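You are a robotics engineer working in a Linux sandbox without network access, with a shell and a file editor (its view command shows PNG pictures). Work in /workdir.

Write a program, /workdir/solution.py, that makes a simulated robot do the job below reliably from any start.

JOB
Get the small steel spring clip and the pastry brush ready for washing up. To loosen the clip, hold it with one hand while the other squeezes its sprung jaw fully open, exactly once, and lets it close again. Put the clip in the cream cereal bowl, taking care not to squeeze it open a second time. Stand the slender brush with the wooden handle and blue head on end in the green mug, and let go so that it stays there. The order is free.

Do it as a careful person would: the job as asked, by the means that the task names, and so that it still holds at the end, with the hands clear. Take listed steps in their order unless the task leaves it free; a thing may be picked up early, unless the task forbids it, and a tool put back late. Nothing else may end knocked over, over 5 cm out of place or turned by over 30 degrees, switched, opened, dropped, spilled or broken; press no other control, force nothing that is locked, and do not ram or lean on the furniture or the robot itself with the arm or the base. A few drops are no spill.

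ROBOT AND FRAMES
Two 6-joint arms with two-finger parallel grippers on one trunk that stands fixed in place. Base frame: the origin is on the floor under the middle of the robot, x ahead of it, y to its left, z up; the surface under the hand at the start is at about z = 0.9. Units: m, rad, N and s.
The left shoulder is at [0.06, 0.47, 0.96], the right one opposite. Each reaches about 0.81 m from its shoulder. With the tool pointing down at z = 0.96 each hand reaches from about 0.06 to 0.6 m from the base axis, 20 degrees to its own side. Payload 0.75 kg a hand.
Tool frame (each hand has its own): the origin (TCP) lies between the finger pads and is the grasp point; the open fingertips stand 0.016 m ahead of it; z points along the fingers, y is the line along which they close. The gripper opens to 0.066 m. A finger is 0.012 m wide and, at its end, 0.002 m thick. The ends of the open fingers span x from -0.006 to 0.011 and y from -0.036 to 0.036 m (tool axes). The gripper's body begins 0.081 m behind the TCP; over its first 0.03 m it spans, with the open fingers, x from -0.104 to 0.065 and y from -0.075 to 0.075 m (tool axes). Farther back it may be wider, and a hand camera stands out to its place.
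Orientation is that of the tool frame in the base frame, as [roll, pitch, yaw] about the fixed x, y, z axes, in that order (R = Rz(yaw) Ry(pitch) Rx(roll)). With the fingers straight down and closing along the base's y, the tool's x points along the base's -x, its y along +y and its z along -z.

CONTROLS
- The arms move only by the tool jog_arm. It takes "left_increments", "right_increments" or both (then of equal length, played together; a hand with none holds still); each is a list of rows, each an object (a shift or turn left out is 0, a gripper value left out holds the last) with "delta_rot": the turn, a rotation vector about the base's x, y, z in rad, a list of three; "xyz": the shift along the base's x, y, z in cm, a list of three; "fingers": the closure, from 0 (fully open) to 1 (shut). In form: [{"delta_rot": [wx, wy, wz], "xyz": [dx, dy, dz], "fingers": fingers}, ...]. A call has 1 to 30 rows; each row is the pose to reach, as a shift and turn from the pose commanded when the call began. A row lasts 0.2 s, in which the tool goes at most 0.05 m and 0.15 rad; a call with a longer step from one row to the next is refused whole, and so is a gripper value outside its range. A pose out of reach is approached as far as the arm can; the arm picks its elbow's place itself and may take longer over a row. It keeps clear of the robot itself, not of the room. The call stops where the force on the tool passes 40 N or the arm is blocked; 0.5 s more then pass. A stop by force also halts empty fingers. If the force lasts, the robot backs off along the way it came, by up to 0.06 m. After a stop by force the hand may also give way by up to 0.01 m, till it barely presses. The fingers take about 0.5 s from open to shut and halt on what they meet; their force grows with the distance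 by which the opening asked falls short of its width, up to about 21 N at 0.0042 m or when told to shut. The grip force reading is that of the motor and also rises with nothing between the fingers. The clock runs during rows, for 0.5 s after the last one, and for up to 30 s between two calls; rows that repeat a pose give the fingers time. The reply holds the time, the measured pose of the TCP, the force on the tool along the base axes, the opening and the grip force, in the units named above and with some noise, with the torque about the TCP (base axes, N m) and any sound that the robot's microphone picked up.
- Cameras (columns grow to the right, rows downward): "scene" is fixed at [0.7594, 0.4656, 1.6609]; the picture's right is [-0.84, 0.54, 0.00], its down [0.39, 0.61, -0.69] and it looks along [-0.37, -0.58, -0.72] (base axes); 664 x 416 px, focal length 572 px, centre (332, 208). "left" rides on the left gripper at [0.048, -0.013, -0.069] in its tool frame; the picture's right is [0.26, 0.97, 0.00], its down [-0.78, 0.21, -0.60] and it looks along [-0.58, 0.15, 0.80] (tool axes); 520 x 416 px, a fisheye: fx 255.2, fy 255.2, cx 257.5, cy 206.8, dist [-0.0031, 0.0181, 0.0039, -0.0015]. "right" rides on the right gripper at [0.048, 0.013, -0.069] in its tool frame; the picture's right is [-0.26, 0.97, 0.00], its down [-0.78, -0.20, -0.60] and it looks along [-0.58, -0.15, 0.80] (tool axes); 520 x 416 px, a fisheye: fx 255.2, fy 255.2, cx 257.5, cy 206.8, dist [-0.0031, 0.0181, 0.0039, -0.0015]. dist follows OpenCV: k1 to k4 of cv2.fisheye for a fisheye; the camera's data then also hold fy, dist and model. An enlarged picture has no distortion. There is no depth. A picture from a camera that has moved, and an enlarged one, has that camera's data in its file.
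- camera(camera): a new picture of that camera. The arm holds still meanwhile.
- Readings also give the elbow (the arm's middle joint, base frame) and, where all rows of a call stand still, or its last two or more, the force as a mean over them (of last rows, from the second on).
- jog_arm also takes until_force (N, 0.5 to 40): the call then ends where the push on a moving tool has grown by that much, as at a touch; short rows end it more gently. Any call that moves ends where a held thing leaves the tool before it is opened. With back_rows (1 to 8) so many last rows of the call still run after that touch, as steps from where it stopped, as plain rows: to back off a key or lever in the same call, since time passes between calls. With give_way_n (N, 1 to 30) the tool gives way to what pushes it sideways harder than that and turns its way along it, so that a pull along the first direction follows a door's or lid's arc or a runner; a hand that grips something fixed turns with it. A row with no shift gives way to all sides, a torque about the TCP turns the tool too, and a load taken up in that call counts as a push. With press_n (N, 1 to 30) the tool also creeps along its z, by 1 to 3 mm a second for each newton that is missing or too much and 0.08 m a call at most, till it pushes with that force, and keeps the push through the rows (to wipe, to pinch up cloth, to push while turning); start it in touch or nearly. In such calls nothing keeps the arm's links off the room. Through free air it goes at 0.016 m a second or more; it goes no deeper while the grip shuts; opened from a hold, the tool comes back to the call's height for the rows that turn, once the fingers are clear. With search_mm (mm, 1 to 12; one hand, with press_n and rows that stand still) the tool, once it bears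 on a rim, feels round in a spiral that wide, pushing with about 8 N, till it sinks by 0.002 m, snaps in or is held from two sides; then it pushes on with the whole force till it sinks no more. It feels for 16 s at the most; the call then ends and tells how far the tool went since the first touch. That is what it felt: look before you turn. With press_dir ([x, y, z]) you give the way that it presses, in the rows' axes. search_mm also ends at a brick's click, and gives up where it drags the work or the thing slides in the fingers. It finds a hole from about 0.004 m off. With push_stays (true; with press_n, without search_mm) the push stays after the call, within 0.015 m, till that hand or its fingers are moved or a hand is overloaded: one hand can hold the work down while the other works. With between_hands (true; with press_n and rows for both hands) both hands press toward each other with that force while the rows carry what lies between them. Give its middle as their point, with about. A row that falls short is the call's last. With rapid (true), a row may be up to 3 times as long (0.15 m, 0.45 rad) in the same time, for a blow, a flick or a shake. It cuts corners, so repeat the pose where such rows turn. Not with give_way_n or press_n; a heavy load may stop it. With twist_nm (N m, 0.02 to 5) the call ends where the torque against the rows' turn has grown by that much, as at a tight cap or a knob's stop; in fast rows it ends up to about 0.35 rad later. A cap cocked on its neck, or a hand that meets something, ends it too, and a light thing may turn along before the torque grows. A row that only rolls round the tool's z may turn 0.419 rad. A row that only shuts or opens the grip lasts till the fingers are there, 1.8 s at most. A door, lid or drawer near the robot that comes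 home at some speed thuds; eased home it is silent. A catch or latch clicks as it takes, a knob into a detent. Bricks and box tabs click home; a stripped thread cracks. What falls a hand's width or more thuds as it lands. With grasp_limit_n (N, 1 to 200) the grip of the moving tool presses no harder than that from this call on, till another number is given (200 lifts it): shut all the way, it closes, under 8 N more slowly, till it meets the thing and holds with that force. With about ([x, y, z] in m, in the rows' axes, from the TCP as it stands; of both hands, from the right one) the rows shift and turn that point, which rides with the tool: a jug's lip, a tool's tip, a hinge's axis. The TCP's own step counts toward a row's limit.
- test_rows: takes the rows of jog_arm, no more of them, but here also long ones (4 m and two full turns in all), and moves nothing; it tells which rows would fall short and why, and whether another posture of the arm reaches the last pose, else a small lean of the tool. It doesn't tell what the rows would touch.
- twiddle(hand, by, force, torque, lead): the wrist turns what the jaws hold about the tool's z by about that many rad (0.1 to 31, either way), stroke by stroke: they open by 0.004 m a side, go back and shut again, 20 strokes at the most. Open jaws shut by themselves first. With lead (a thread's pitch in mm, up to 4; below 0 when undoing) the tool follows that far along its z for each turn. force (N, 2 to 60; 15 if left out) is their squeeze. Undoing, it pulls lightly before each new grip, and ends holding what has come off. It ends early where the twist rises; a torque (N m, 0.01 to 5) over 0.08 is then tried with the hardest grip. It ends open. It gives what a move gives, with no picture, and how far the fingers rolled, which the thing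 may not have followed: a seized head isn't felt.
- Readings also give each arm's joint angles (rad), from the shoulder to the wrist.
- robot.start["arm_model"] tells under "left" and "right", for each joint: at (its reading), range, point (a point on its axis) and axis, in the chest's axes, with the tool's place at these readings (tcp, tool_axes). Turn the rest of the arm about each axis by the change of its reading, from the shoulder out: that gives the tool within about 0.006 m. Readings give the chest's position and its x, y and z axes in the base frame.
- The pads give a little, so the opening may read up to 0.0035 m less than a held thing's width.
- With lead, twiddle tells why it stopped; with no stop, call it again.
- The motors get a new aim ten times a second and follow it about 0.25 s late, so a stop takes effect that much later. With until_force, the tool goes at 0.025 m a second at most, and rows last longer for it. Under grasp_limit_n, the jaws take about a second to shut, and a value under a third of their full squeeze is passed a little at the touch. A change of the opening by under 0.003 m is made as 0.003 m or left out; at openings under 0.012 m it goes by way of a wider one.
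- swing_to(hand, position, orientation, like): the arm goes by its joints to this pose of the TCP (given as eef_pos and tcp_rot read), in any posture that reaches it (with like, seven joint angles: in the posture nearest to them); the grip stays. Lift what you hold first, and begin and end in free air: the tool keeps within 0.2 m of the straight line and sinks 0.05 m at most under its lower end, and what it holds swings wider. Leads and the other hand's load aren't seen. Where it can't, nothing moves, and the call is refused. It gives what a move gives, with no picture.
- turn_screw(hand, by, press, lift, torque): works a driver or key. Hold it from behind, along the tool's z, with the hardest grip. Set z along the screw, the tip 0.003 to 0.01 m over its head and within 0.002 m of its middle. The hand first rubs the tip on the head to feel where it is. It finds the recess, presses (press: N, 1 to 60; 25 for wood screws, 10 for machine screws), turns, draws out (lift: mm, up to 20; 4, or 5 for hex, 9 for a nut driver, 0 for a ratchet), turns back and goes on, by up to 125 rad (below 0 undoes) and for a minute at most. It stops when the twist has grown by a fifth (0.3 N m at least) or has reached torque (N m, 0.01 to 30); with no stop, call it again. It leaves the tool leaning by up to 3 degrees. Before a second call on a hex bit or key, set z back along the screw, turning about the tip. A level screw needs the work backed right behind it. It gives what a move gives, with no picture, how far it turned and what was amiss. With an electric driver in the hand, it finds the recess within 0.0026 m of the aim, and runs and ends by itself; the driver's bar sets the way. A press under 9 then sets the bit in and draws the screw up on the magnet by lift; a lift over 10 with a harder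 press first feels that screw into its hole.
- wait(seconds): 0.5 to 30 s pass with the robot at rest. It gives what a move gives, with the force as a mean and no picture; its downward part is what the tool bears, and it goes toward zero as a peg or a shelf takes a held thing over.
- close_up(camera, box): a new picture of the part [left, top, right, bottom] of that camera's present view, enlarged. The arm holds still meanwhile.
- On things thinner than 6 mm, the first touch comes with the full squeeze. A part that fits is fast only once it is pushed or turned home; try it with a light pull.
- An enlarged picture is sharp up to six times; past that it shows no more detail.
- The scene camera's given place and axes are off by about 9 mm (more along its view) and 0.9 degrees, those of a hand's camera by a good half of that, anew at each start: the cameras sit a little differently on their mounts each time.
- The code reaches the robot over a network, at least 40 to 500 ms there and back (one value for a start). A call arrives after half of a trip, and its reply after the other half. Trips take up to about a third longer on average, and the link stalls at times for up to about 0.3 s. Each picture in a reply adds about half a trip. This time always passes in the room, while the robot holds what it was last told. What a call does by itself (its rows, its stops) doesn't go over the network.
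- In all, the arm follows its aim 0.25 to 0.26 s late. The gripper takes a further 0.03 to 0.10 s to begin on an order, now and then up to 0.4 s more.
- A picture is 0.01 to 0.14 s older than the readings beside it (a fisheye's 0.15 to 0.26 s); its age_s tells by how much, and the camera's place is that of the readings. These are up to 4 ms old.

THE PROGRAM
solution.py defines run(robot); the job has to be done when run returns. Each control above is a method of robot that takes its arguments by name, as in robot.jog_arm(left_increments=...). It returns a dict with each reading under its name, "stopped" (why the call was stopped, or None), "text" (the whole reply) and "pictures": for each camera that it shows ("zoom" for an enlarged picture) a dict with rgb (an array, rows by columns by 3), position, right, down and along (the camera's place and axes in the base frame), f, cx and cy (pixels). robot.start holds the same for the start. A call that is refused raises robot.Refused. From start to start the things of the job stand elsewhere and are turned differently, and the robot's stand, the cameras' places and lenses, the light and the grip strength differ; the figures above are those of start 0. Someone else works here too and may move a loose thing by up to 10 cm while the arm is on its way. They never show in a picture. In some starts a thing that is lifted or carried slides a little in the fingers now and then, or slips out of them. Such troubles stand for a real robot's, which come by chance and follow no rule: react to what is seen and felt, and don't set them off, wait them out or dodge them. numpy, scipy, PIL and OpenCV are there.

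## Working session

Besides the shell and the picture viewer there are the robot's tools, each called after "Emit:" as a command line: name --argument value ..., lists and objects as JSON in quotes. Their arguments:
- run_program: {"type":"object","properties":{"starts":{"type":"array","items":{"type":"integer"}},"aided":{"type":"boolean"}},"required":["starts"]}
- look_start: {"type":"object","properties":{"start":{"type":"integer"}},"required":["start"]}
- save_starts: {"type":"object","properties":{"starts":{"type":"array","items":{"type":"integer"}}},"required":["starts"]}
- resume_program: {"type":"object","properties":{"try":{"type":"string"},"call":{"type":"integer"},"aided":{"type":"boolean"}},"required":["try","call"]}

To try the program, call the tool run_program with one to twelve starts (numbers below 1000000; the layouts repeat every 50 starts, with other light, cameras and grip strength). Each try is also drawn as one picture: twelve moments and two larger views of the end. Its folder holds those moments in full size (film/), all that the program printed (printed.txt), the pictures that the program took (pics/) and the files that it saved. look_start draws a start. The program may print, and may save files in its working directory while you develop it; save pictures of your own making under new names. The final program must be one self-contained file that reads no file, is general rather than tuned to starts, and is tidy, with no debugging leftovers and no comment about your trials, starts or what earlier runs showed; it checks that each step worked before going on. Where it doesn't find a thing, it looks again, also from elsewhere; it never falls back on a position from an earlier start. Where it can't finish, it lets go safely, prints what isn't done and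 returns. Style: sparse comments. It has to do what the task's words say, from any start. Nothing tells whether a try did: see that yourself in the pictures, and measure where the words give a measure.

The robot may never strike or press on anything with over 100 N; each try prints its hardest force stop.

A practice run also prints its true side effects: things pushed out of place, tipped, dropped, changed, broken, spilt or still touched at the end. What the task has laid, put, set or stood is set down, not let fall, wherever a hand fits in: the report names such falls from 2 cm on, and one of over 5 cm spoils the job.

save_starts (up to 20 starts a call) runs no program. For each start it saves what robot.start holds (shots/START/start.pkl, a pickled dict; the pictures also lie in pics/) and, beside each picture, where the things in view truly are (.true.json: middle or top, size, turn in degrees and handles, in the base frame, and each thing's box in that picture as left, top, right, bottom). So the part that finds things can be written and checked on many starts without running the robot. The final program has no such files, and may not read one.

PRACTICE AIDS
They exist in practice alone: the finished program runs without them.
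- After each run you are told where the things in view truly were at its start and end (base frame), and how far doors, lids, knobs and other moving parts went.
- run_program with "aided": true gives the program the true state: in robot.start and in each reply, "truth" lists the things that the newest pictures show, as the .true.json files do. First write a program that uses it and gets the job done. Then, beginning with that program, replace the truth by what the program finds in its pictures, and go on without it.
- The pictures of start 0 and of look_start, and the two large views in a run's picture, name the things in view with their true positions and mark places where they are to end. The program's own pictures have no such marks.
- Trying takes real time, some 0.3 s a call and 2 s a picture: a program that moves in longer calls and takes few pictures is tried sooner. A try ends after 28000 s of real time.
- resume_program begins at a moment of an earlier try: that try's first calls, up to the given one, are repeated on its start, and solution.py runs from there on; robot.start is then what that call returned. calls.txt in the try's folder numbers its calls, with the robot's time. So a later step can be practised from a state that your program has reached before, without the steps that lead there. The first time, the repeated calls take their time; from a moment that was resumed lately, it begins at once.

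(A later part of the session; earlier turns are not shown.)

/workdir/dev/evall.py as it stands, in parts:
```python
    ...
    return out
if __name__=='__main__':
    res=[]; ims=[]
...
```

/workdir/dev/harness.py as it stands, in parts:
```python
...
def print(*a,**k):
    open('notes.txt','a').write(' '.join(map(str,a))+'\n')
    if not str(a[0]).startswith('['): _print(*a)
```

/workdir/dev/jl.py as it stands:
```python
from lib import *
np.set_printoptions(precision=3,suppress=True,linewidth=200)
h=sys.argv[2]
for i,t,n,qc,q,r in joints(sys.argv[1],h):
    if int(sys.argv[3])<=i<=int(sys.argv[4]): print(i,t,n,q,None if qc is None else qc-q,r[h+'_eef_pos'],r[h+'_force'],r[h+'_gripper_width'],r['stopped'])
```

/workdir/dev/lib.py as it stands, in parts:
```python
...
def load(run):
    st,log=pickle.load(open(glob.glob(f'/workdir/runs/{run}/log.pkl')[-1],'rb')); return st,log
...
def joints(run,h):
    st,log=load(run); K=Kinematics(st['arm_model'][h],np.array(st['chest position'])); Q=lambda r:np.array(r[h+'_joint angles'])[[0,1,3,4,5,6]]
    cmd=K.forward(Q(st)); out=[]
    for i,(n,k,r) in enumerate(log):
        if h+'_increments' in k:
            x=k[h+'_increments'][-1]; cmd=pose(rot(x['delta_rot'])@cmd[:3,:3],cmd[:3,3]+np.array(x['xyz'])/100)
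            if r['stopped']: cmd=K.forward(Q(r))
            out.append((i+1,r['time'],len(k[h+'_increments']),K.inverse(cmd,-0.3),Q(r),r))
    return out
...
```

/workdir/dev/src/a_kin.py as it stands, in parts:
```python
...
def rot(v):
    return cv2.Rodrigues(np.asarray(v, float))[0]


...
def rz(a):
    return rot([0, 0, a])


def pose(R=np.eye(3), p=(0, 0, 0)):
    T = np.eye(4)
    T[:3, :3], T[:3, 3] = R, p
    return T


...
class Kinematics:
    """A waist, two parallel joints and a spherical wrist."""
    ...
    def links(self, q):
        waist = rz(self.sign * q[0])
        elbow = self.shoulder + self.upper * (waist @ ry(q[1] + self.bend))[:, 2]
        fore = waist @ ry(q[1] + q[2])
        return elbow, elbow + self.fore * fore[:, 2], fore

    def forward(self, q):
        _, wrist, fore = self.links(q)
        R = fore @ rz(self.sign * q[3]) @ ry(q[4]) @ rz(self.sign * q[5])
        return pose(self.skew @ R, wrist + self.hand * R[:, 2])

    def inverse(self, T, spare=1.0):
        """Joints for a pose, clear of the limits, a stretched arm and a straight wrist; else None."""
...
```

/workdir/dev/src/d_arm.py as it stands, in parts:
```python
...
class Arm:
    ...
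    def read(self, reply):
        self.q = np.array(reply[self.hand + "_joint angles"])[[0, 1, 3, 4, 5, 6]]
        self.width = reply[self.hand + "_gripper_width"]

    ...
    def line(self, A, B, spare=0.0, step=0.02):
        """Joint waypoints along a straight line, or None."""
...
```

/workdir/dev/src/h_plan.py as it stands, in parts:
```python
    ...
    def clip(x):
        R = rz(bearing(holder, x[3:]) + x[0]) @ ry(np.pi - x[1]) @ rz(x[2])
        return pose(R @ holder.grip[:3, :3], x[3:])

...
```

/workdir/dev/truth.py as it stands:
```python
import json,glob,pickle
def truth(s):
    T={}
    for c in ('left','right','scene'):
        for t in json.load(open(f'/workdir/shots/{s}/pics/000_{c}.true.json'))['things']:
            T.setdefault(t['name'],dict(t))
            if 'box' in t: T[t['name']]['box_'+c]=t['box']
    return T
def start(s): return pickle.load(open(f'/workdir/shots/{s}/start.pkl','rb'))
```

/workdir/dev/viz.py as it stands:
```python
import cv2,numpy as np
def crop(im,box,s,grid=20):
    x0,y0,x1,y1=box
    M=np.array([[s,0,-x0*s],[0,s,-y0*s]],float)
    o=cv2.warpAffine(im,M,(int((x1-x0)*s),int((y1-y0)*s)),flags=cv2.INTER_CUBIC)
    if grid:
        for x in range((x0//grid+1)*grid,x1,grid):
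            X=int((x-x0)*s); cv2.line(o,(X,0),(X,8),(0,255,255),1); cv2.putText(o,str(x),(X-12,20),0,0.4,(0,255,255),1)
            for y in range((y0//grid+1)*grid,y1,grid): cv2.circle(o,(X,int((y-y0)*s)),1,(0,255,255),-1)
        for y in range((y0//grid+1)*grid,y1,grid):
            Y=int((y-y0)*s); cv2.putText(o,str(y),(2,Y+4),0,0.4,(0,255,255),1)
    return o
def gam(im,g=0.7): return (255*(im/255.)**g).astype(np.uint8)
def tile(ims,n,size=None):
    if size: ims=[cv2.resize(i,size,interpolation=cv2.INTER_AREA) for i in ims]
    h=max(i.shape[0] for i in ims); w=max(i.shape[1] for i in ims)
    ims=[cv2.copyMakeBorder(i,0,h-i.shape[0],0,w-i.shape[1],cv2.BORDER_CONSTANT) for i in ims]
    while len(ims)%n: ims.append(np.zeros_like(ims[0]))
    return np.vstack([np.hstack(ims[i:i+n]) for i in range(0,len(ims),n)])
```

Emit:
run_program --starts '[0,2,13,21,26,31,42]' --aided true

```text
start 0: the program ran to its end; ended at 61 s after 22 calls; force stops 0; side effects: oil brush is still touched; picture: runs/010_start0/film.png
truly, at the start (base frame, m): wire hanging clip middle [0.418, 0.168, 0.906], turned -23.0 degrees; clip jaw middle [0.409, 0.145, 0.925], turned to -20.0 degrees (shut -20.0, open 24.0); used cereal bowl middle [0.643, 0.074, 0.934], turned -23.0 degrees; oil brush middle [0.305, -0.085, 0.906], turned 126.0 degrees; used mug middle [0.534, -0.099, 0.947], turned 4.0 degrees; used teaspoon middle [0.56, 0.26, 0.907], turned -10.0 degrees; burnt milk pan middle [0.565, -0.35, 0.949], turned -82.0 degrees; cutlery unit drawer middle [0.498, 0.17, 0.777], slid to 0.0 (shut 0.0, open 0.565)
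truly, at the end (base frame, m): wire hanging clip middle [0.418, 0.168, 0.906], turned -23.0 degrees; clip jaw middle [0.409, 0.145, 0.925], turned to -20.0 degrees (shut -20.0, open 24.0); used cereal bowl middle [0.643, 0.074, 0.934], turned -23.0 degrees; oil brush middle [0.545, -0.086, 1.102], turned -141.0 degrees; mug top [0.516, -0.1, 0.907], turned 4.0 degrees; used mug middle [0.534, -0.099, 0.947], turned 4.0 degrees; sponge middle [0.665, -0.115, 0.916]; measuring jug middle [0.735, -0.25, 0.972], turned -70.0 degrees; burnt milk pan middle [0.565, -0.35, 0.949], turned -82.0 degrees; used teacup middle [0.85, -0.015, 0.931], turned -60.0 degrees; dish of board oil middle [0.87, -0.15, 0.915], turned -90.0 degrees; used teaspoon middle [0.56, 0.26, 0.907], turned -10.0 degrees
truly, parts that move: clip jaw turns from -20 (shut) to 24 (open) degrees: -20 at the start, -20 to -20 on the way, -20 at the end; cutlery unit drawer slides from 0 (shut) to 565 (open) mm: 0 at the start, 0 to 0 on the way, 0 at the end; dial turns from 0 (shut) to 355 (open) degrees: 0 at the start, 0 to 0 on the way, 0 at the end
Traceback (most recent call last):
  File "solution.py", line 1737, in run
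    try: _run(_Proxy(robot))
         ~~~~^^^^^^^^^^^^^^^
  File "solution.py", line 1685, in run
    arm.go(aim(0.125)); own=arm.look()
    ~~~~~~^^^^^^^^^^^^
  File "solution.py", line 520, in go
    raise Setback("the %s hand did not get where it was sent" % self.hand)
<run_path>.Setback: the right hand did not get where it was sent

start 2: the program ran to its end; ended at 79 s after 35 calls; force stops 0; side effects: oil brush is still touched; picture: runs/010_start2/film.png
truly, at the start (base frame, m): wire hanging clip middle [0.274, 0.172, 0.906], turned -93.0 degrees; clip jaw middle [0.25, 0.173, 0.925], turned to -20.0 degrees (shut -20.0, open 24.0); used cereal bowl middle [0.626, 0.06, 0.934], turned -89.0 degrees; oil brush middle [0.354, -0.102, 0.906], turned 23.0 degrees; used mug middle [0.535, -0.125, 0.947], turned 110.0 degrees; burnt milk pan middle [0.565, -0.35, 0.949], turned -82.0 degrees; used teaspoon middle [0.56, 0.26, 0.907], turned -10.0 degrees; cutlery unit drawer middle [0.498, 0.17, 0.777], slid to 0.0 (shut 0.0, open 0.565)
truly, at the end (base frame, m): used cereal bowl middle [0.626, 0.06, 0.934], turned -89.0 degrees; oil brush middle [0.565, -0.132, 1.123], turned -138.0 degrees; used mug middle [0.535, -0.125, 0.947], turned 110.0 degrees; sponge middle [0.665, -0.115, 0.916]; measuring jug middle [0.735, -0.25, 0.972], turned -70.0 degrees; used teaspoon middle [0.56, 0.26, 0.907], turned -10.0 degrees; burnt milk pan middle [0.565, -0.35, 0.949], turned -82.0 degrees; used teacup middle [0.85, -0.015, 0.931], turned -60.0 degrees; dish of board oil middle [0.87, -0.15, 0.915], turned -90.0 degrees; dish soap refill cap middle [0.76, -0.48, 1.085], turned -82.0 degrees; dish soap refill bottle middle [0.76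, -0.48, 0.995], turned -82.0 degrees
truly, parts that move: clip jaw turns from -20 (shut) to 24 (open) degrees: -20 at the start, -20 to -20 on the way, -20 at the end; cutlery unit drawer slides from 0 (shut) to 565 (open) mm: 0 at the start, 0 to 0 on the way, 0 at the end; dial turns from 0 (shut) to 355 (open) degrees: 0 at the start, 0 to 0 on the way, 0 at the end

start 13: the program ran to its end; ended at 81 s after 33 calls; force stops 0; side effects: oil brush is still touched; picture: runs/010_start13/film.png
truly, at the start (base frame, m): wire hanging clip middle [0.383, 0.024, 0.906], turned -65.0 degrees; clip jaw middle [0.361, 0.013, 0.925], turned to -20.0 degrees (shut -20.0, open 24.0); used cereal bowl middle [0.621, 0.136, 0.934], turned -175.0 degrees; oil brush middle [0.308, -0.204, 0.906], turned -89.0 degrees; used mug middle [0.491, -0.114, 0.947], turned 143.0 degrees; burnt milk pan middle [0.565, -0.35, 0.949], turned -82.0 degrees; sponge middle [0.665, -0.115, 0.916]; used teaspoon middle [0.56, 0.26, 0.907], turned -10.0 degrees
truly, at the end (base frame, m): wire hanging clip middle [0.383, 0.024, 0.906], turned -65.0 degrees; clip jaw middle [0.361, 0.013, 0.925], turned to -20.0 degrees (shut -20.0, open 24.0); used cereal bowl middle [0.621, 0.136, 0.934], turned -175.0 degrees; oil brush middle [0.517, -0.102, 1.129], turned -117.0 degrees; mug top [0.505, -0.125, 0.907], turned 143.0 degrees; used mug middle [0.491, -0.114, 0.947], turned 143.0 degrees; sponge middle [0.665, -0.115, 0.916]; used teaspoon middle [0.56, 0.26, 0.907], turned -10.0 degrees; burnt milk pan middle [0.565, -0.35, 0.949], turned -82.0 degrees; measuring jug middle [0.735, -0.25, 0.972], turned -70.0 degrees; used teacup middle [0.85, -0.015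, 0.931], turned -60.0 degrees; dish of board oil middle [0.87, -0.15, 0.915], turned -90.0 degrees
truly, parts that move: clip jaw turns from -20 (shut) to 24 (open) degrees: -20 at the start, -20 to -20 on the way, -20 at the end; dial turns from 0 (shut) to 355 (open) degrees: 0 at the start, 0 to 0 on the way, 0 at the end; cutlery unit drawer slides from 0 (shut) to 565 (open) mm: 0 at the start, 0 to 0 on the way, 0 at the end; left china cupboard door turns from 0 (shut) to 108 (open) degrees: 0 at the start, 0 to 0 on the way, 0 at the end

start 21: the program ran to its end; ended at 110 s after 39 calls; force stops 0; side effects: oil brush is still touched; picture: runs/010_start21/film.png
truly, at the start (base frame, m): wire hanging clip middle [0.421, 0.028, 0.906], turned -155.0 degrees; clip jaw middle [0.41, 0.05, 0.925], turned to -20.0 degrees (shut -20.0, open 24.0); used cereal bowl middle [0.58, 0.055, 0.934], turned 4.0 degrees; oil brush middle [0.259, -0.083, 0.906], turned -104.0 degrees; used mug middle [0.525, -0.116, 0.947], turned -77.0 degrees; burnt milk pan middle [0.565, -0.35, 0.949], turned -82.0 degrees; used teaspoon middle [0.56, 0.26, 0.907], turned -10.0 degrees; cutlery unit drawer middle [0.498, 0.17, 0.777], slid to 0.0 (shut 0.0, open 0.565)
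truly, at the end (base frame, m): wire hanging clip middle [0.421, 0.028, 0.906], turned -155.0 degrees; clip jaw middle [0.41, 0.05, 0.925], turned to -20.0 degrees (shut -20.0, open 24.0); used cereal bowl middle [0.58, 0.055, 0.934], turned 4.0 degrees; oil brush middle [0.536, -0.109, 1.124], turned -128.0 degrees; mug top [0.521, -0.098, 0.907], turned -77.0 degrees; used mug middle [0.525, -0.116, 0.947], turned -77.0 degrees; sponge middle [0.665, -0.115, 0.916]; burnt milk pan middle [0.565, -0.35, 0.949], turned -82.0 degrees; measuring jug middle [0.735, -0.25, 0.972], turned -70.0 degrees; used teacup middle [0.85, -0.015, 0.931], turned -60.0 degrees; dish of board oil middle [0.87, -0.15, 0.915], turned -90.0 degrees
truly, parts that move: clip jaw turns from -20 (shut) to 24 (open) degrees: -20 at the start, -20 to -20 on the way, -20 at the end; cutlery unit drawer slides from 0 (shut) to 565 (open) mm: 0 at the start, 0 to 0 on the way, 0 at the end; dial turns from 0 (shut) to 355 (open) degrees: 0 at the start, 0 to 0 on the way, 0 at the end
Setback: the brush lies otherwise than expected.
Setback: the fingers missed the brush.
Traceback (most recent call last):
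  File "solution.py", line 1737, in run
    try: _run(_Proxy(robot))
         ~~~~^^^^^^^^^^^^^^^
  File "solution.py", line 1685, in run
    arm.go(aim(0.125)); own=arm.look()
    ~~~~~~^^^^^^^^^^^^
  File "solution.py", line 520, in go
    raise Setback("the %s hand did not get where it was sent" % self.hand)
<run_path>.Setback: the right hand did not get where it was sent

start 26: the program ran to its end; ended at 111 s after 45 calls; force stops 0; side effects: oil brush is still touched; picture: runs/010_start26/film.png
truly, at the start (base frame, m): wire hanging clip middle [0.481, 0.113, 0.906], turned -121.0 degrees; clip jaw middle [0.46, 0.125, 0.925], turned to -20.0 degrees (shut -20.0, open 24.0); used cereal bowl middle [0.669, 0.066, 0.934], turned 113.0 degrees; oil brush middle [0.343, 0.021, 0.906], turned 90.0 degrees; dial middle [0.565, -0.56, 0.948], turned to 0.0 degrees (shut 0.0, open 355.0); used mug middle [0.497, -0.062, 0.947], turned 8.0 degrees; kitchen timer middle [0.565, -0.56, 0.917], turned -90.0 degrees; burnt milk pan middle [0.565, -0.35, 0.949], turned -82.0 degrees; used teaspoon middle [0.56, 0.26, 0.907], turned -10.0 degrees; kettle lid middle [0.644, -0.747, 1.115], turned to -0.0 degrees (shut 0.0, open 82.0); cutlery unit drawer middle [0.498, 0.17, 0.777], slid to 0.0 (shut 0.0, open 0.565)
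truly, at the end (base frame, m): wire hanging clip middle [0.481, 0.113, 0.906], turned -121.0 degrees; clip jaw middle [0.46, 0.125, 0.925], turned to -20.0 degrees (shut -20.0, open 24.0); used cereal bowl middle [0.669, 0.066, 0.934], turned 113.0 degrees; oil brush middle [0.515, -0.053, 1.117], turned -123.0 degrees; used mug middle [0.497, -0.062, 0.947], turned 8.0 degrees; used teaspoon middle [0.56, 0.26, 0.907], turned -10.0 degrees; cutlery unit drawer middle [0.498, 0.17, 0.777], slid to 0.0 (shut 0.0, open 0.565); sponge middle [0.665, -0.115, 0.916]; burnt milk pan middle [0.565, -0.35, 0.949], turned -82.0 degrees; measuring jug middle [0.735, -0.25, 0.972], turned -70.0 degrees; used teacup middle [0.85, -0.015, 0.931], turned -60.0 degrees; greasy dinner plate middle [0.78, 0.37, 0.912], turned -90.0 degrees
truly, parts that move: clip jaw turns from -20 (shut) to 24 (open) degrees: -20 at the start, -20 to -20 on the way, -20 at the end; dial turns from 0 (shut) to 355 (open) degrees: 0 at the start, 0 to 0 on the way, 0 at the end; kettle lid turns from 0 (shut) to 82 (open) degrees: -0 at the start, -0 to -0 on the way, -0 at the end; cutlery unit drawer slides from 0 (shut) to 565 (open) mm: 0 at the start, 0 to 0 on the way, 0 at the end
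Setback: the brush lies otherwise than expected.

start 31: the program ran to its end; ended at 89 s after 36 calls; force stops 0; side effects: oil brush is still touched; picture: runs/010_start31/film.png
truly, at the start (base frame, m): wire hanging clip middle [0.234, 0.146, 0.898], turned 127.0 degrees; clip jaw middle [0.25, 0.16, 0.921], turned to -20.0 degrees (shut -20.0, open 24.0); used cereal bowl middle [0.6, 0.127, 0.934], turned 178.0 degrees; oil brush middle [0.316, -0.175, 0.906], turned 178.0 degrees; used mug middle [0.525, -0.072, 0.947], turned -29.0 degrees; used teaspoon middle [0.56, 0.26, 0.907], turned -10.0 degrees; burnt milk pan middle [0.565, -0.35, 0.949], turned -82.0 degrees; cutlery unit drawer middle [0.498, 0.17, 0.777], slid to 0.0 (shut 0.0, open 0.565)
truly, at the end (base frame, m): wire hanging clip middle [0.234, 0.146, 0.898], turned 127.0 degrees; used cereal bowl middle [0.6, 0.127, 0.934], turned 178.0 degrees; oil brush middle [0.497, -0.04, 1.129], turned -131.0 degrees; mug top [0.509, -0.063, 0.907], turned -29.0 degrees; used mug middle [0.525, -0.072, 0.947], turned -29.0 degrees; used teaspoon middle [0.56, 0.26, 0.907], turned -10.0 degrees; sponge middle [0.665, -0.115, 0.916]; burnt milk pan middle [0.565, -0.35, 0.949], turned -82.0 degrees; measuring jug middle [0.735, -0.25, 0.972], turned -70.0 degrees; used teacup middle [0.85, -0.015, 0.931], turned -60.0 degrees; greasy dinner plate middle [0.78, 0.37, 0.912], turned -90.0 degrees
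truly, parts that move: clip jaw turns from -20 (shut) to 24 (open) degrees: -20 at the start, -20 to -20 on the way, -20 at the end; cutlery unit drawer slides from 0 (shut) to 565 (open) mm: 0 at the start, 0 to 0 on the way, 0 at the end; dial turns from 0 (shut) to 355 (open) degrees: 0 at the start, 0 to 0 on the way, 0 at the end

start 42: the program ran to its end; ended at 75 s after 34 calls; force stops 0; side effects: oil brush is still touched; picture: runs/010_start42/film.png
truly, at the start (base frame, m): wire hanging clip middle [0.342, 0.338, 0.906], turned -58.0 degrees; clip jaw middle [0.322, 0.325, 0.925], turned to -20.0 degrees (shut -20.0, open 24.0); used cereal bowl middle [0.693, 0.133, 0.934], turned -93.0 degrees; oil brush middle [0.337, -0.129, 0.906], turned 55.0 degrees; mug top [0.494, -0.039, 0.907], turned -82.0 degrees; dial middle [0.565, -0.51, 0.948], turned to 0.0 degrees (shut 0.0, open 355.0); kitchen timer middle [0.565, -0.51, 0.917], turned -90.0 degrees; used teaspoon middle [0.56, 0.31, 0.907], turned -10.0 degrees; burnt milk pan middle [0.565, -0.3, 0.949], turned -82.0 degrees; used mug middle [0.496, -0.057, 0.947], turned -82.0 degrees; kettle lid middle [0.644, -0.697, 1.115], turned to -0.0 degrees (shut 0.0, open 82.0); cutlery unit drawer middle [0.498, 0.22, 0.777], slid to 0.0 (shut 0.0, open 0.565)
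truly, at the end (base frame, m): wire hanging clip middle [0.342, 0.338, 0.906], turned -58.0 degrees; clip jaw middle [0.322, 0.325, 0.925], turned to -20.0 degrees (shut -20.0, open 24.0); used cereal bowl middle [0.693, 0.133, 0.934], turned -93.0 degrees; oil brush middle [0.529, -0.021, 1.117], turned -131.0 degrees; mug top [0.494, -0.039, 0.907], turned -82.0 degrees; used mug middle [0.496, -0.057, 0.947], turned -82.0 degrees; used teaspoon middle [0.56, 0.31, 0.907], turned -10.0 degrees; sponge middle [0.665, -0.065, 0.916]; burnt milk pan middle [0.565, -0.3, 0.949], turned -82.0 degrees; measuring jug middle [0.735, -0.2, 0.972], turned -70.0 degrees; cutlery unit drawer middle [0.498, 0.22, 0.777], slid to 0.0 (shut 0.0, open 0.565); used teacup middle [0.85, 0.035, 0.931], turned -60.0 degrees; dish of board oil middle [0.87, -0.1, 0.915], turned -90.0 degrees
truly, parts that move: clip jaw turns from -20 (shut) to 24 (open) degrees: -20 at the start, -20 to -20 on the way, -20 at the end; dial turns from 0 (shut) to 355 (open) degrees: 0 at the start, 0 to 0 on the way, 0 at the end; kettle lid turns from 0 (shut) to 82 (open) degrees: -0 at the start, -0 to -0 on the way, -0 at the end; cutlery unit drawer slides from 0 (shut) to 565 (open) mm: 0 at the start, 0 to 0 on the way, 0 at the end; left china cupboard door turns from 0 (shut) to 108 (open) degrees: 0 at the start, 0 to 0 on the way, 0 at the end
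```

```bash
cd /workdir/dev; python jl.py 010_start0 right 14 24; tail -4 ../runs/010_start0/notes.txt; python jl.py 010_start21 right 8 40; cut -c1-200 ../runs/010_start21/notes.txt; python - <<'E'
from lib import *
st,log=load('010_start0')
for i in (19,21): print(log[i][2]['text']); print([np.round(r['xyz'],2).tolist() for r in log[i][1]['right_increments']])
E
```

```text
15 43.5 8 [0.67  0.29  1.721 0.627 1.127 1.382] [-0.002  0.03  -0.014  0.019  0.007 -0.023] [0.3311, -0.1205, 0.9338] [2.3, -0.1, 6.2] 0.04 None
17 45.5 6 [0.668 0.318 1.735 0.639 1.098 1.351] [-0.005  0.03  -0.017  0.02   0.008 -0.021] [0.3321, -0.1196, 0.9195] [1.6, 0.6, 5.9] 0.04 None
18 47.1 4 [0.667 0.319 1.735 0.648 1.1   1.349] [-0.004  0.029 -0.017  0.011  0.006 -0.019] [0.3323, -0.1196, 0.9191] [-2.3, -2.0, 6.1] 0.0158 None
19 51.1 17 [0.667 0.222 1.484 0.569 1.398 1.557] [-0.001 -0.017 -0.018  0.014  0.006 -0.009] [0.3349, -0.1189, 1.0305] [0.2, -0.1, -8.8] 0.0158 None
20 57.8 28 [0.668 0.143 1.192 0.04  0.962 0.012] [ 0.009  0.007 -0.006 -0.031 -0.011  0.018] [0.4818, -0.1283, 1.1866] [-9.0, -6.8, -5.0] 0.0158 None
22 60.9 12 [ 0.674  0.457  0.815 -0.005  1.051  0.038] [ 0.012  0.009 -0.018 -0.027  0.001  0.021] [0.5437, -0.0845, 1.1553] [-19.8, -16.4, -15.1] 0.0158 None
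[18 47s] closed 0.0158
[19 51s] go right [ 1.741  0.731 -5.574]
[22 61s] go right [  6.333   1.579 -20.67 ]
[22 61s] cpu 19.7273
8 34.9 13 [ 1.183  0.55   0.935 -0.192  2.128 -0.213] [ 0.01   0.008 -0.003 -0.018 -0.012  0.   ] [0.2472, -0.0977, 1.0353] [-5.4, -14.4, -4.9] 0.066 None
11 44.9 6 [ 1.143  0.553  0.899 -0.157  2.035 -0.223] [ 0.007 -0.025 -0.005 -0.018 -0.017  0.001] [0.267, -0.0826, 1.0339] [-1.0, 0.2, -4.8] 0.066 None
14 48.4 6 [ 1.141  0.661  0.642 -0.173  2.138 -0.237] [ 0.004  0.007 -0.006 -0.021 -0.008 -0.003] [0.278, -0.0628, 1.0513] [-12.8, -26.1, -12.5] 0.066 None
15 50.1 4 [ 1.141  0.661  0.639 -0.173  2.14  -0.237] [ 0.004  0.007 -0.003 -0.021 -0.01  -0.003] [0.2781, -0.0631, 1.0516] [-11.2, -24.5, -10.6] 0.04 None
16 53.7 14 [ 1.136  0.742  0.803 -0.157  1.939 -0.209] [ 0.004  0.012 -0.01  -0.016 -0.008  0.004] [0.2882, -0.0474, 0.9629] [-2.9, -6.9, 2.1] 0.04 None
18 56.5 8 [ 1.145  0.777  0.829 -0.15   1.873 -0.201] [ 0.011  0.017 -0.014 -0.018 -0.007  0.007] [0.2874, -0.0386, 0.9356] [3.0, 4.2, 5.6] 0.04 None
20 59.0 6 [ 1.152  0.787  0.859 -0.152  1.833 -0.195] [ 0.01   0.02  -0.019 -0.021 -0.003  0.005] [0.2851, -0.0362, 0.9207] [2.5, 4.3, 6.3] 0.04 None
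21 61.0 4 [ 1.152  0.784  0.859 -0.155  1.834 -0.192] [ 0.01   0.023 -0.019 -0.018 -0.004  0.002] [0.2851, -0.0362, 0.9227] [1.2, -2.1, 7.0] 0.0 None
22 63.9 7 [ 1.166  0.78   0.86  -0.147  1.834 -0.188] [-0.004  0.027 -0.02  -0.026 -0.004 -0.002] [0.2778, -0.033, 0.9238] [-0.1, 9.7, 12.5] 0.0398 None
23 75.7 17 [ 1.148  0.688  0.67  -0.18   2.128 -0.244] [ 0.003 -0.03  -0.009 -0.017 -0.004 -0.002] [0.2772, -0.0612, 1.0322] [-0.9, -0.2, -7.9] 0.0404 None
24 77.5 5 [ 1.161  0.586  0.843 -0.178  2.128 -0.232] [ 0.009 -0.03   0.012 -0.02  -0.011  0.004] [0.2601, -0.0865, 1.0391] [12.0, 23.4, 5.0] 0.0404 None
25 79.6 7 [ 1.162  0.583  0.846 -0.182  2.131 -0.232] [ 0.008 -0.027  0.009 -0.016 -0.014  0.004] [0.2587, -0.0875, 1.0402] [7.9, 17.0, 3.3] 0.066 None
28 83.1 6 [ 1.134  0.616  0.789 -0.197  2.154 -0.257] [ 0.002  0.019 -0.021 -0.02  -0.001 -0.005] [0.2737, -0.0879, 1.0401] [-12.2, -23.1, -9.5] 0.066 None
29 84.9 4 [ 1.133  0.625  0.777 -0.197  2.157 -0.26 ] [ 0.003  0.01  -0.009 -0.02  -0.004 -0.002] [0.275, -0.0872, 1.0395] [-11.1, -22.6, -10.2] 0.04 None
30 88.4 14 [ 1.126  0.808  0.696 -0.19   2.063 -0.253] [ 0.002  0.016 -0.023 -0.014 -0.007  0.007] [0.2942, -0.0559, 0.9654] [-7.5, -14.3, -1.1] 0.04 None
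32 91.3 8 [ 1.136  0.88   0.66  -0.185  2.026 -0.237] [ 0.009  0.015 -0.023 -0.013 -0.009  0.006] [0.2954, -0.0427, 0.9357] [-8.7, -21.2, -1.8] 0.04 None
34 93.7 6 [ 1.14   0.932  0.614 -0.18   2.012 -0.237] [ 0.01   0.015 -0.026 -0.017 -0.002 -0.003] [0.2962, -0.0333, 0.9192] [-7.4, -17.5, -1.0] 0.04 None
35 95.5 4 [ 1.14   0.929  0.621 -0.178  2.007 -0.237] [ 0.01   0.018 -0.033 -0.019  0.003 -0.003] [0.2959, -0.0332, 0.9188] [6.2, 9.4, 7.5] 0.0157 None
36 99.9 18 [ 1.147  0.627  0.796 -0.19   2.147 -0.255] [ 0.012 -0.03  -0.001 -0.025 -0.002 -0.007] [0.2689, -0.0842, 1.0339] [7.8, 16.9, 0.9] 0.0157 None
37 105.8 23 [ 0.476  0.105  1.272  0.48   0.983 -0.766] [ 0.01  -0.004  0.024 -0.019 -0.044  0.014] [0.4888, -0.1626, 1.1867] [1.4, 2.6, 7.7] 0.0156 None
39 109.4 12 [ 0.567  0.361  1.009  0.393  0.956 -0.62 ] [ 0.013 -0.004  0.006 -0.023 -0.032  0.019] [0.5311, -0.0954, 1.1547] [-16.9, -12.4, -10.7] 0.0156 None
[1 0s] survey None {'bowl': array([0.569, 0.043, 0.9  ]), 'mug': array([ 0.51 , -0.108,  0.9  ]), 'brush': array([ 0.219, -0.189,  0.9  ])} None
[4 15s] survey (0.45, 0.15, 0.0) {'bowl': array([0.579, 0.069, 0.9  ]), 'mug': array([ 0.527, -0.079,  0.9  ]), 'brush': array([ 0.247, -0.19 ,  0.901])} [0.078 0.642 0.   ]
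[7 23s] survey (0.45, -0.15, 0.0) {'mug': array([ 0.511, -0.126,  0.9  ])} [6.7   3.313 0.   ]
[7 23s] take brush False right -0.0598
[10 35s] update brush [14.966  8.432 17.501] [ 1.63  -0.931 -1.594]
Setback: the brush lies otherwise than expected.
[10 35s] take brush False right 0.0807
[13 45s] update brush [-0.128 -1.779 -4.301] [ 1.743 -0.72  -0.455]
[14 48s] go right [-1.694 -1.256 14.287]
[16 54s] go right [-0.442 -1.764 -0.869]
[17 54s] update brush [-5.675  2.281 -3.69 ] [-0.422  0.036  0.859]
[18 56s] go right [ 0.746 -0.933  1.3  ]
[19 56s] update brush [-2.549 -1.723  0.999] [-0.67   0.05   0.493]
[20 59s] go right [-0.195  0.007 -0.137]
[21 61s] closed 0.0
Setback: the fingers missed the brush.
[22 64s] take brush False right 0.0217
[23 76s] go right [ 5.275  0.664 -4.954]
[27 80s] update brush [18.476 -2.113  6.002] [ 1.748 -0.898 -0.696]
[28 83s] go right [-2.817 -3.023  3.904]
[30 88s] go right [ 0.135 -0.783 -1.324]
[31 88s] update brush [-6.292  2.059 -4.825] [ 0.028 -0.096  0.683]
[32 91s] go right [ 0.693 -0.857 -0.456]
[33 91s] update brush [-1.578  1.383 -2.017] [-0.257 -0.241  0.417]
[34 94s] go right [ 0.277  0.74  -1.22 ]
[35 96s] closed 0.0157
[36 100s] go right [ 0.568  1.264 -3.18 ]
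[39 109s] go right [  5.84    4.837 -19.262]
[39 109s] cpu 37.2771
time: 57.8
left_eef_pos: [0.2795, 0.452, 1.1773]
left_tcp_rot: [3.087, 0.035, -3.133]
left_force: [1.6, 0.4, 0.9]
left_mean force: [2.76, -0.43, 0.85]
left_torque: [-0.01, -0.01, 0.03]
left_gripper_width: 0.0659
left_grip_force: 0.1
left_joint angles: [0.134, -0.4, 0.0, 1.569, -0.063, 1.944, 0.12]
left_elbow: [-0.001, 0.478, 1.2601]
right_eef_pos: [0.4818, -0.1283, 1.1866]
right_tcp_rot: [3.07, 0.845, -2.526]
right_force: [-9.0, -6.8, -5.0]
right_mean force: [-8.86, -6.18, -4.24]
right_torque: [-0.22, 0.4, -0.01]
right_gripper_width: 0.0158
right_grip_force: 20.8
right_joint angles: [0.668, 0.143, 0.0, 1.192, 0.04, 0.962, 0.012]
right_elbow: [0.1401, -0.407, 1.2489]
right joints allow a turn about the tool's z of: [2.967, -2.967]
chest position: [-0.0001, 0.0001, 0.9599]
chest axes: [[1.0, 0.0, 0.0], [0.0, 1.0, 0.0], [0.0, 0.0, 1.0]]
[[1.03, 0.04, 0.72], [2.05, 0.05, 1.49], [3.07, 0.04, 2.32], [4.07, 0.01, 3.21], [5.05, -0.06, 4.16], [6.02, -0.15, 5.16], [6.34, -0.18, 5.82], [6.65, -0.21, 6.5], [6.95, -0.25, 7.2], [7.24, -0.29, 7.93], [7.53, -0.34, 8.68], [7.8, -0.4, 9.45], [8.06, -0.46, 10.25], [8.3, -0.53, 11.07], [8.54, -0.6, 11.91], [8.76, -0.69, 12.78], [8.96, -0.78, 13.66], [9.15, -0.88, 14.56], [10.17, -0.91, 14.47], [11.18, -0.93, 14.39], [12.17, -0.96, 14.32], [13.14, -1.0, 14.27], [14.1, -1.03, 14.24], [14.62, -1.05, 14.22], [14.9, -1.06, 14.21], [15.04, -1.06, 14.21], [15.04, -1.06, 14.21], [15.04, -1.06, 14.21]]
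time: 60.9
left_eef_pos: [0.2794, 0.452, 1.1774]
left_tcp_rot: [3.087, 0.035, -3.133]
left_force: [2.6, -0.9, 0.5]
left_mean force: [2.16, -0.63, 0.36]
left_torque: [-0.05, 0.0, -0.03]
left_gripper_width: 0.0659
left_grip_force: 0.1
left_joint angles: [0.134, -0.4, 0.0, 1.569, -0.063, 1.944, 0.12]
left_elbow: [-0.001, 0.478, 1.2601]
right_eef_pos: [0.5437, -0.0845, 1.1553]
right_tcp_rot: [3.107, 0.82, -2.52]
right_force: [-19.8, -16.4, -15.1]
right_mean force: [-19.46, -16.42, -14.51]
right_torque: [0.33, -0.25, -0.01]
right_gripper_width: 0.0158
right_grip_force: 20.7
right_joint angles: [0.674, 0.457, 0.0, 0.815, -0.005, 1.051, 0.038]
right_elbow: [0.205, -0.3541, 1.2031]
right joints allow a turn about the tool's z of: [2.967, -2.967]
chest position: [-0.0001, 0.0001, 0.9599]
chest axes: [[1.0, 0.0, 0.0], [0.0, 1.0, 0.0], [0.0, 0.0, 1.0]]
[[0.92, 0.72, -0.96], [1.81, 1.42, -1.98], [2.5, 1.95, -2.12], [3.17, 2.48, -2.3], [3.87, 3.01, -2.44], [4.54, 3.53, -2.62], [5.24, 4.07, -2.76], [5.61, 4.36, -2.86], [5.81, 4.51, -2.92], [5.91, 4.59, -2.95], [5.91, 4.59, -2.95], [5.91, 4.59, -2.95]]
```

```bash
cd /workdir/dev; cat > fr.py <<'E'
from lib import *
def data(run,h):
    st,log=load(run); K=Kinematics(st['arm_model'][h],np.array(st['chest position'])); Q=lambda r:np.array(r[h+'_joint angles'])[[0,1,3,4,5,6]]
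    K.allows=lambda *a:True
    q=Q(st); cmd=K.forward(q); qc=q; out=[]
    for i,(n,k,r) in enumerate(log):
        if h+'_increments' in k:
            rows=[pose(rot(x['delta_rot'])@cmd[:3,:3],cmd[:3,3]+np.array(x['xyz'])/100) for x in k[h+'_increments']]
            qs=np.array([qc]+[K.inverse(T,-0.39) if K.inverse(T,-0.39) is not None else qc for T in rows]); cmd=rows[-1]; qc=qs[-1]; q0,q=q,Q(r)
            if r['stopped']: cmd=K.forward(q); qc=q; continue
            last=np.zeros(6)
            for j in range(6):
                d=np.diff(qs[:,j]); d=d[np.abs(d)>1e-5]
                if len(d):
                    s=np.sign(d[-1]); m=np.nonzero(np.sign(d)!=s)[0]; last[j]=d[(m[-1]+1 if len(m) else 0):].sum()
            e,w,_=K.links(q); T=K.forward(q); a=rz(K.sign*q[0])[:,0]
            out.append(dict(i=i+1,lag=qc-q,last=last,moved=q-q0,q=q,qs=qs,q0=q0,arms=[(e-K.shoulder)@a,(w-e)@a,(T[:3,3]-w)@a],z=T[2,3]))
    return out
if __name__=='__main__':
    import matplotlib; matplotlib.use('Agg'); import matplotlib.pyplot as plt
    runs=[('009_start0','right'),('009_start8','left'),('009_start8','right'),('009_start13','left'),('010_start21','right')]
    f,ax=plt.subplots(len(runs),6,figsize=(18,12))
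    for A,(run,h) in zip(ax,runs):
        D=data(run,h)
        for j in range(6):
            x=[[d['q'][0],d['arms']@np.array([1,.6,.3]),d['arms']@np.array([0,1,.5]),np.sin(d['q'][4])*np.sin(d['q'][3]),np.sin(d['q'][1]+d['q'][2])*np.cos(d['q'][4])*np.cos(d['q'][3])+np.cos(d['q'][1]+d['q'][2])*np.sin(d['q'][4]),d['q'][5]][j] for d in D]
            A[j].scatter(x,[d['lag'][j] for d in D],c=[np.clip(d['last'][j],-.07,.07) for d in D],cmap='coolwarm',s=14,vmin=-.07,vmax=.07); A[j].grid()
    plt.tight_layout(); plt.savefig('v.png',dpi=90)
E
python fr.py
```

```text
Traceback (most recent call last):
  File "/workdir/dev/fr.py", line 20, in <module>
    import matplotlib; matplotlib.use('Agg'); import matplotlib.pyplot as plt
    ^^^^^^^^^^^^^^^^^
ModuleNotFoundError: No module named 'matplotlib'
```

View /workdir/dev/v.png

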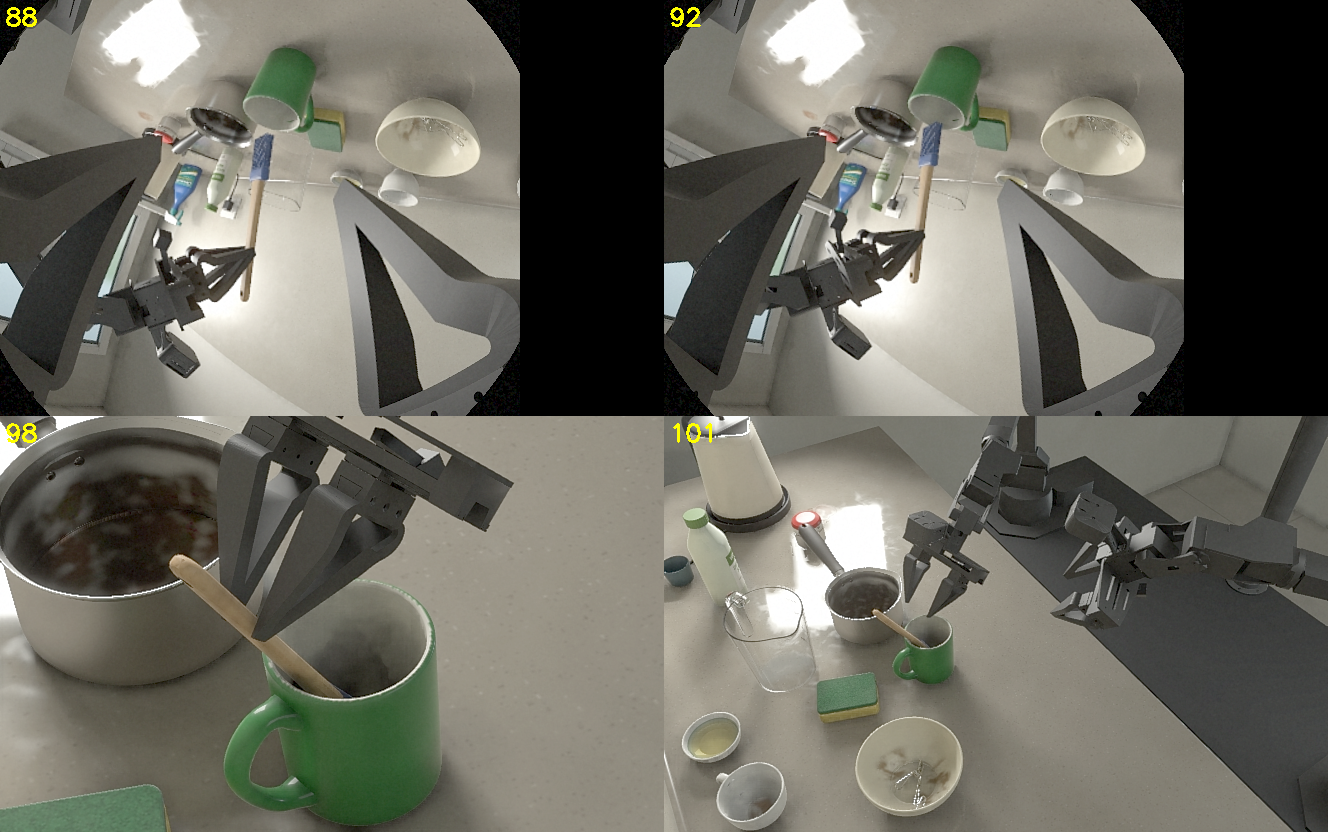

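```bash
cd /workdir/dev; python - <<'E'
s=open('fr.py').read(); s=s[:s.index("if __name__")]+'''def scat(x,y,c,lim=0.05,W=290,H=220):
    im=np.full((H,W,3),255,np.uint8); x=np.array(x); x=(x-x.min())/(np.ptp(x)+1e-9)*(W-20)+10
    for g in np.arange(-lim,lim,0.01): cv2.line(im,(0,int(H/2-g/lim*H/2)),(W,int(H/2-g/lim*H/2)),(0,0,0) if abs(g)<1e-6 else (220,220,220))
    for a,b,k in zip(x,y,c):
        k=np.clip(k/0.07,-1,1); cv2.circle(im,(int(a),int(H/2-b/lim*H/2)),3,(int(255*max(0,-k)),int(200*(1-abs(k))),int(255*max(0,k))),-1)
    cv2.rectangle(im,(0,0),(W,H),(0,0,0)); return im
if __name__=='__main__':
    runs=[('009_start0','right'),('009_start8','left'),('009_start8','right'),('009_start13','left'),('010_start21','right')]; ims=[]
    for (run,h) in runs:
        D=data(run,h)
        for j in range(6):
            x=[[d['q'][0],d['arms']@np.array([1,.6,.3]),d['arms']@np.array([0,1,.5]),np.sin(d['q'][4])*np.sin(d['q'][3]),np.sin(d['q'][1]+d['q'][2])*np.cos(d['q'][4])*np.cos(d['q'][3])+np.cos(d['q'][1]+d['q'][2])*np.sin(d['q'][4]),d['q'][5]][j] for d in D]
            ims.append(scat(x,[d['lag'][j] for d in D],[d['last'][j] for d in D]))
    cv2.imwrite('v.png',tile(ims,6))
'''; open('fr.py','w').write(s)
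E
python fr.py
```

```text
(no output)
```

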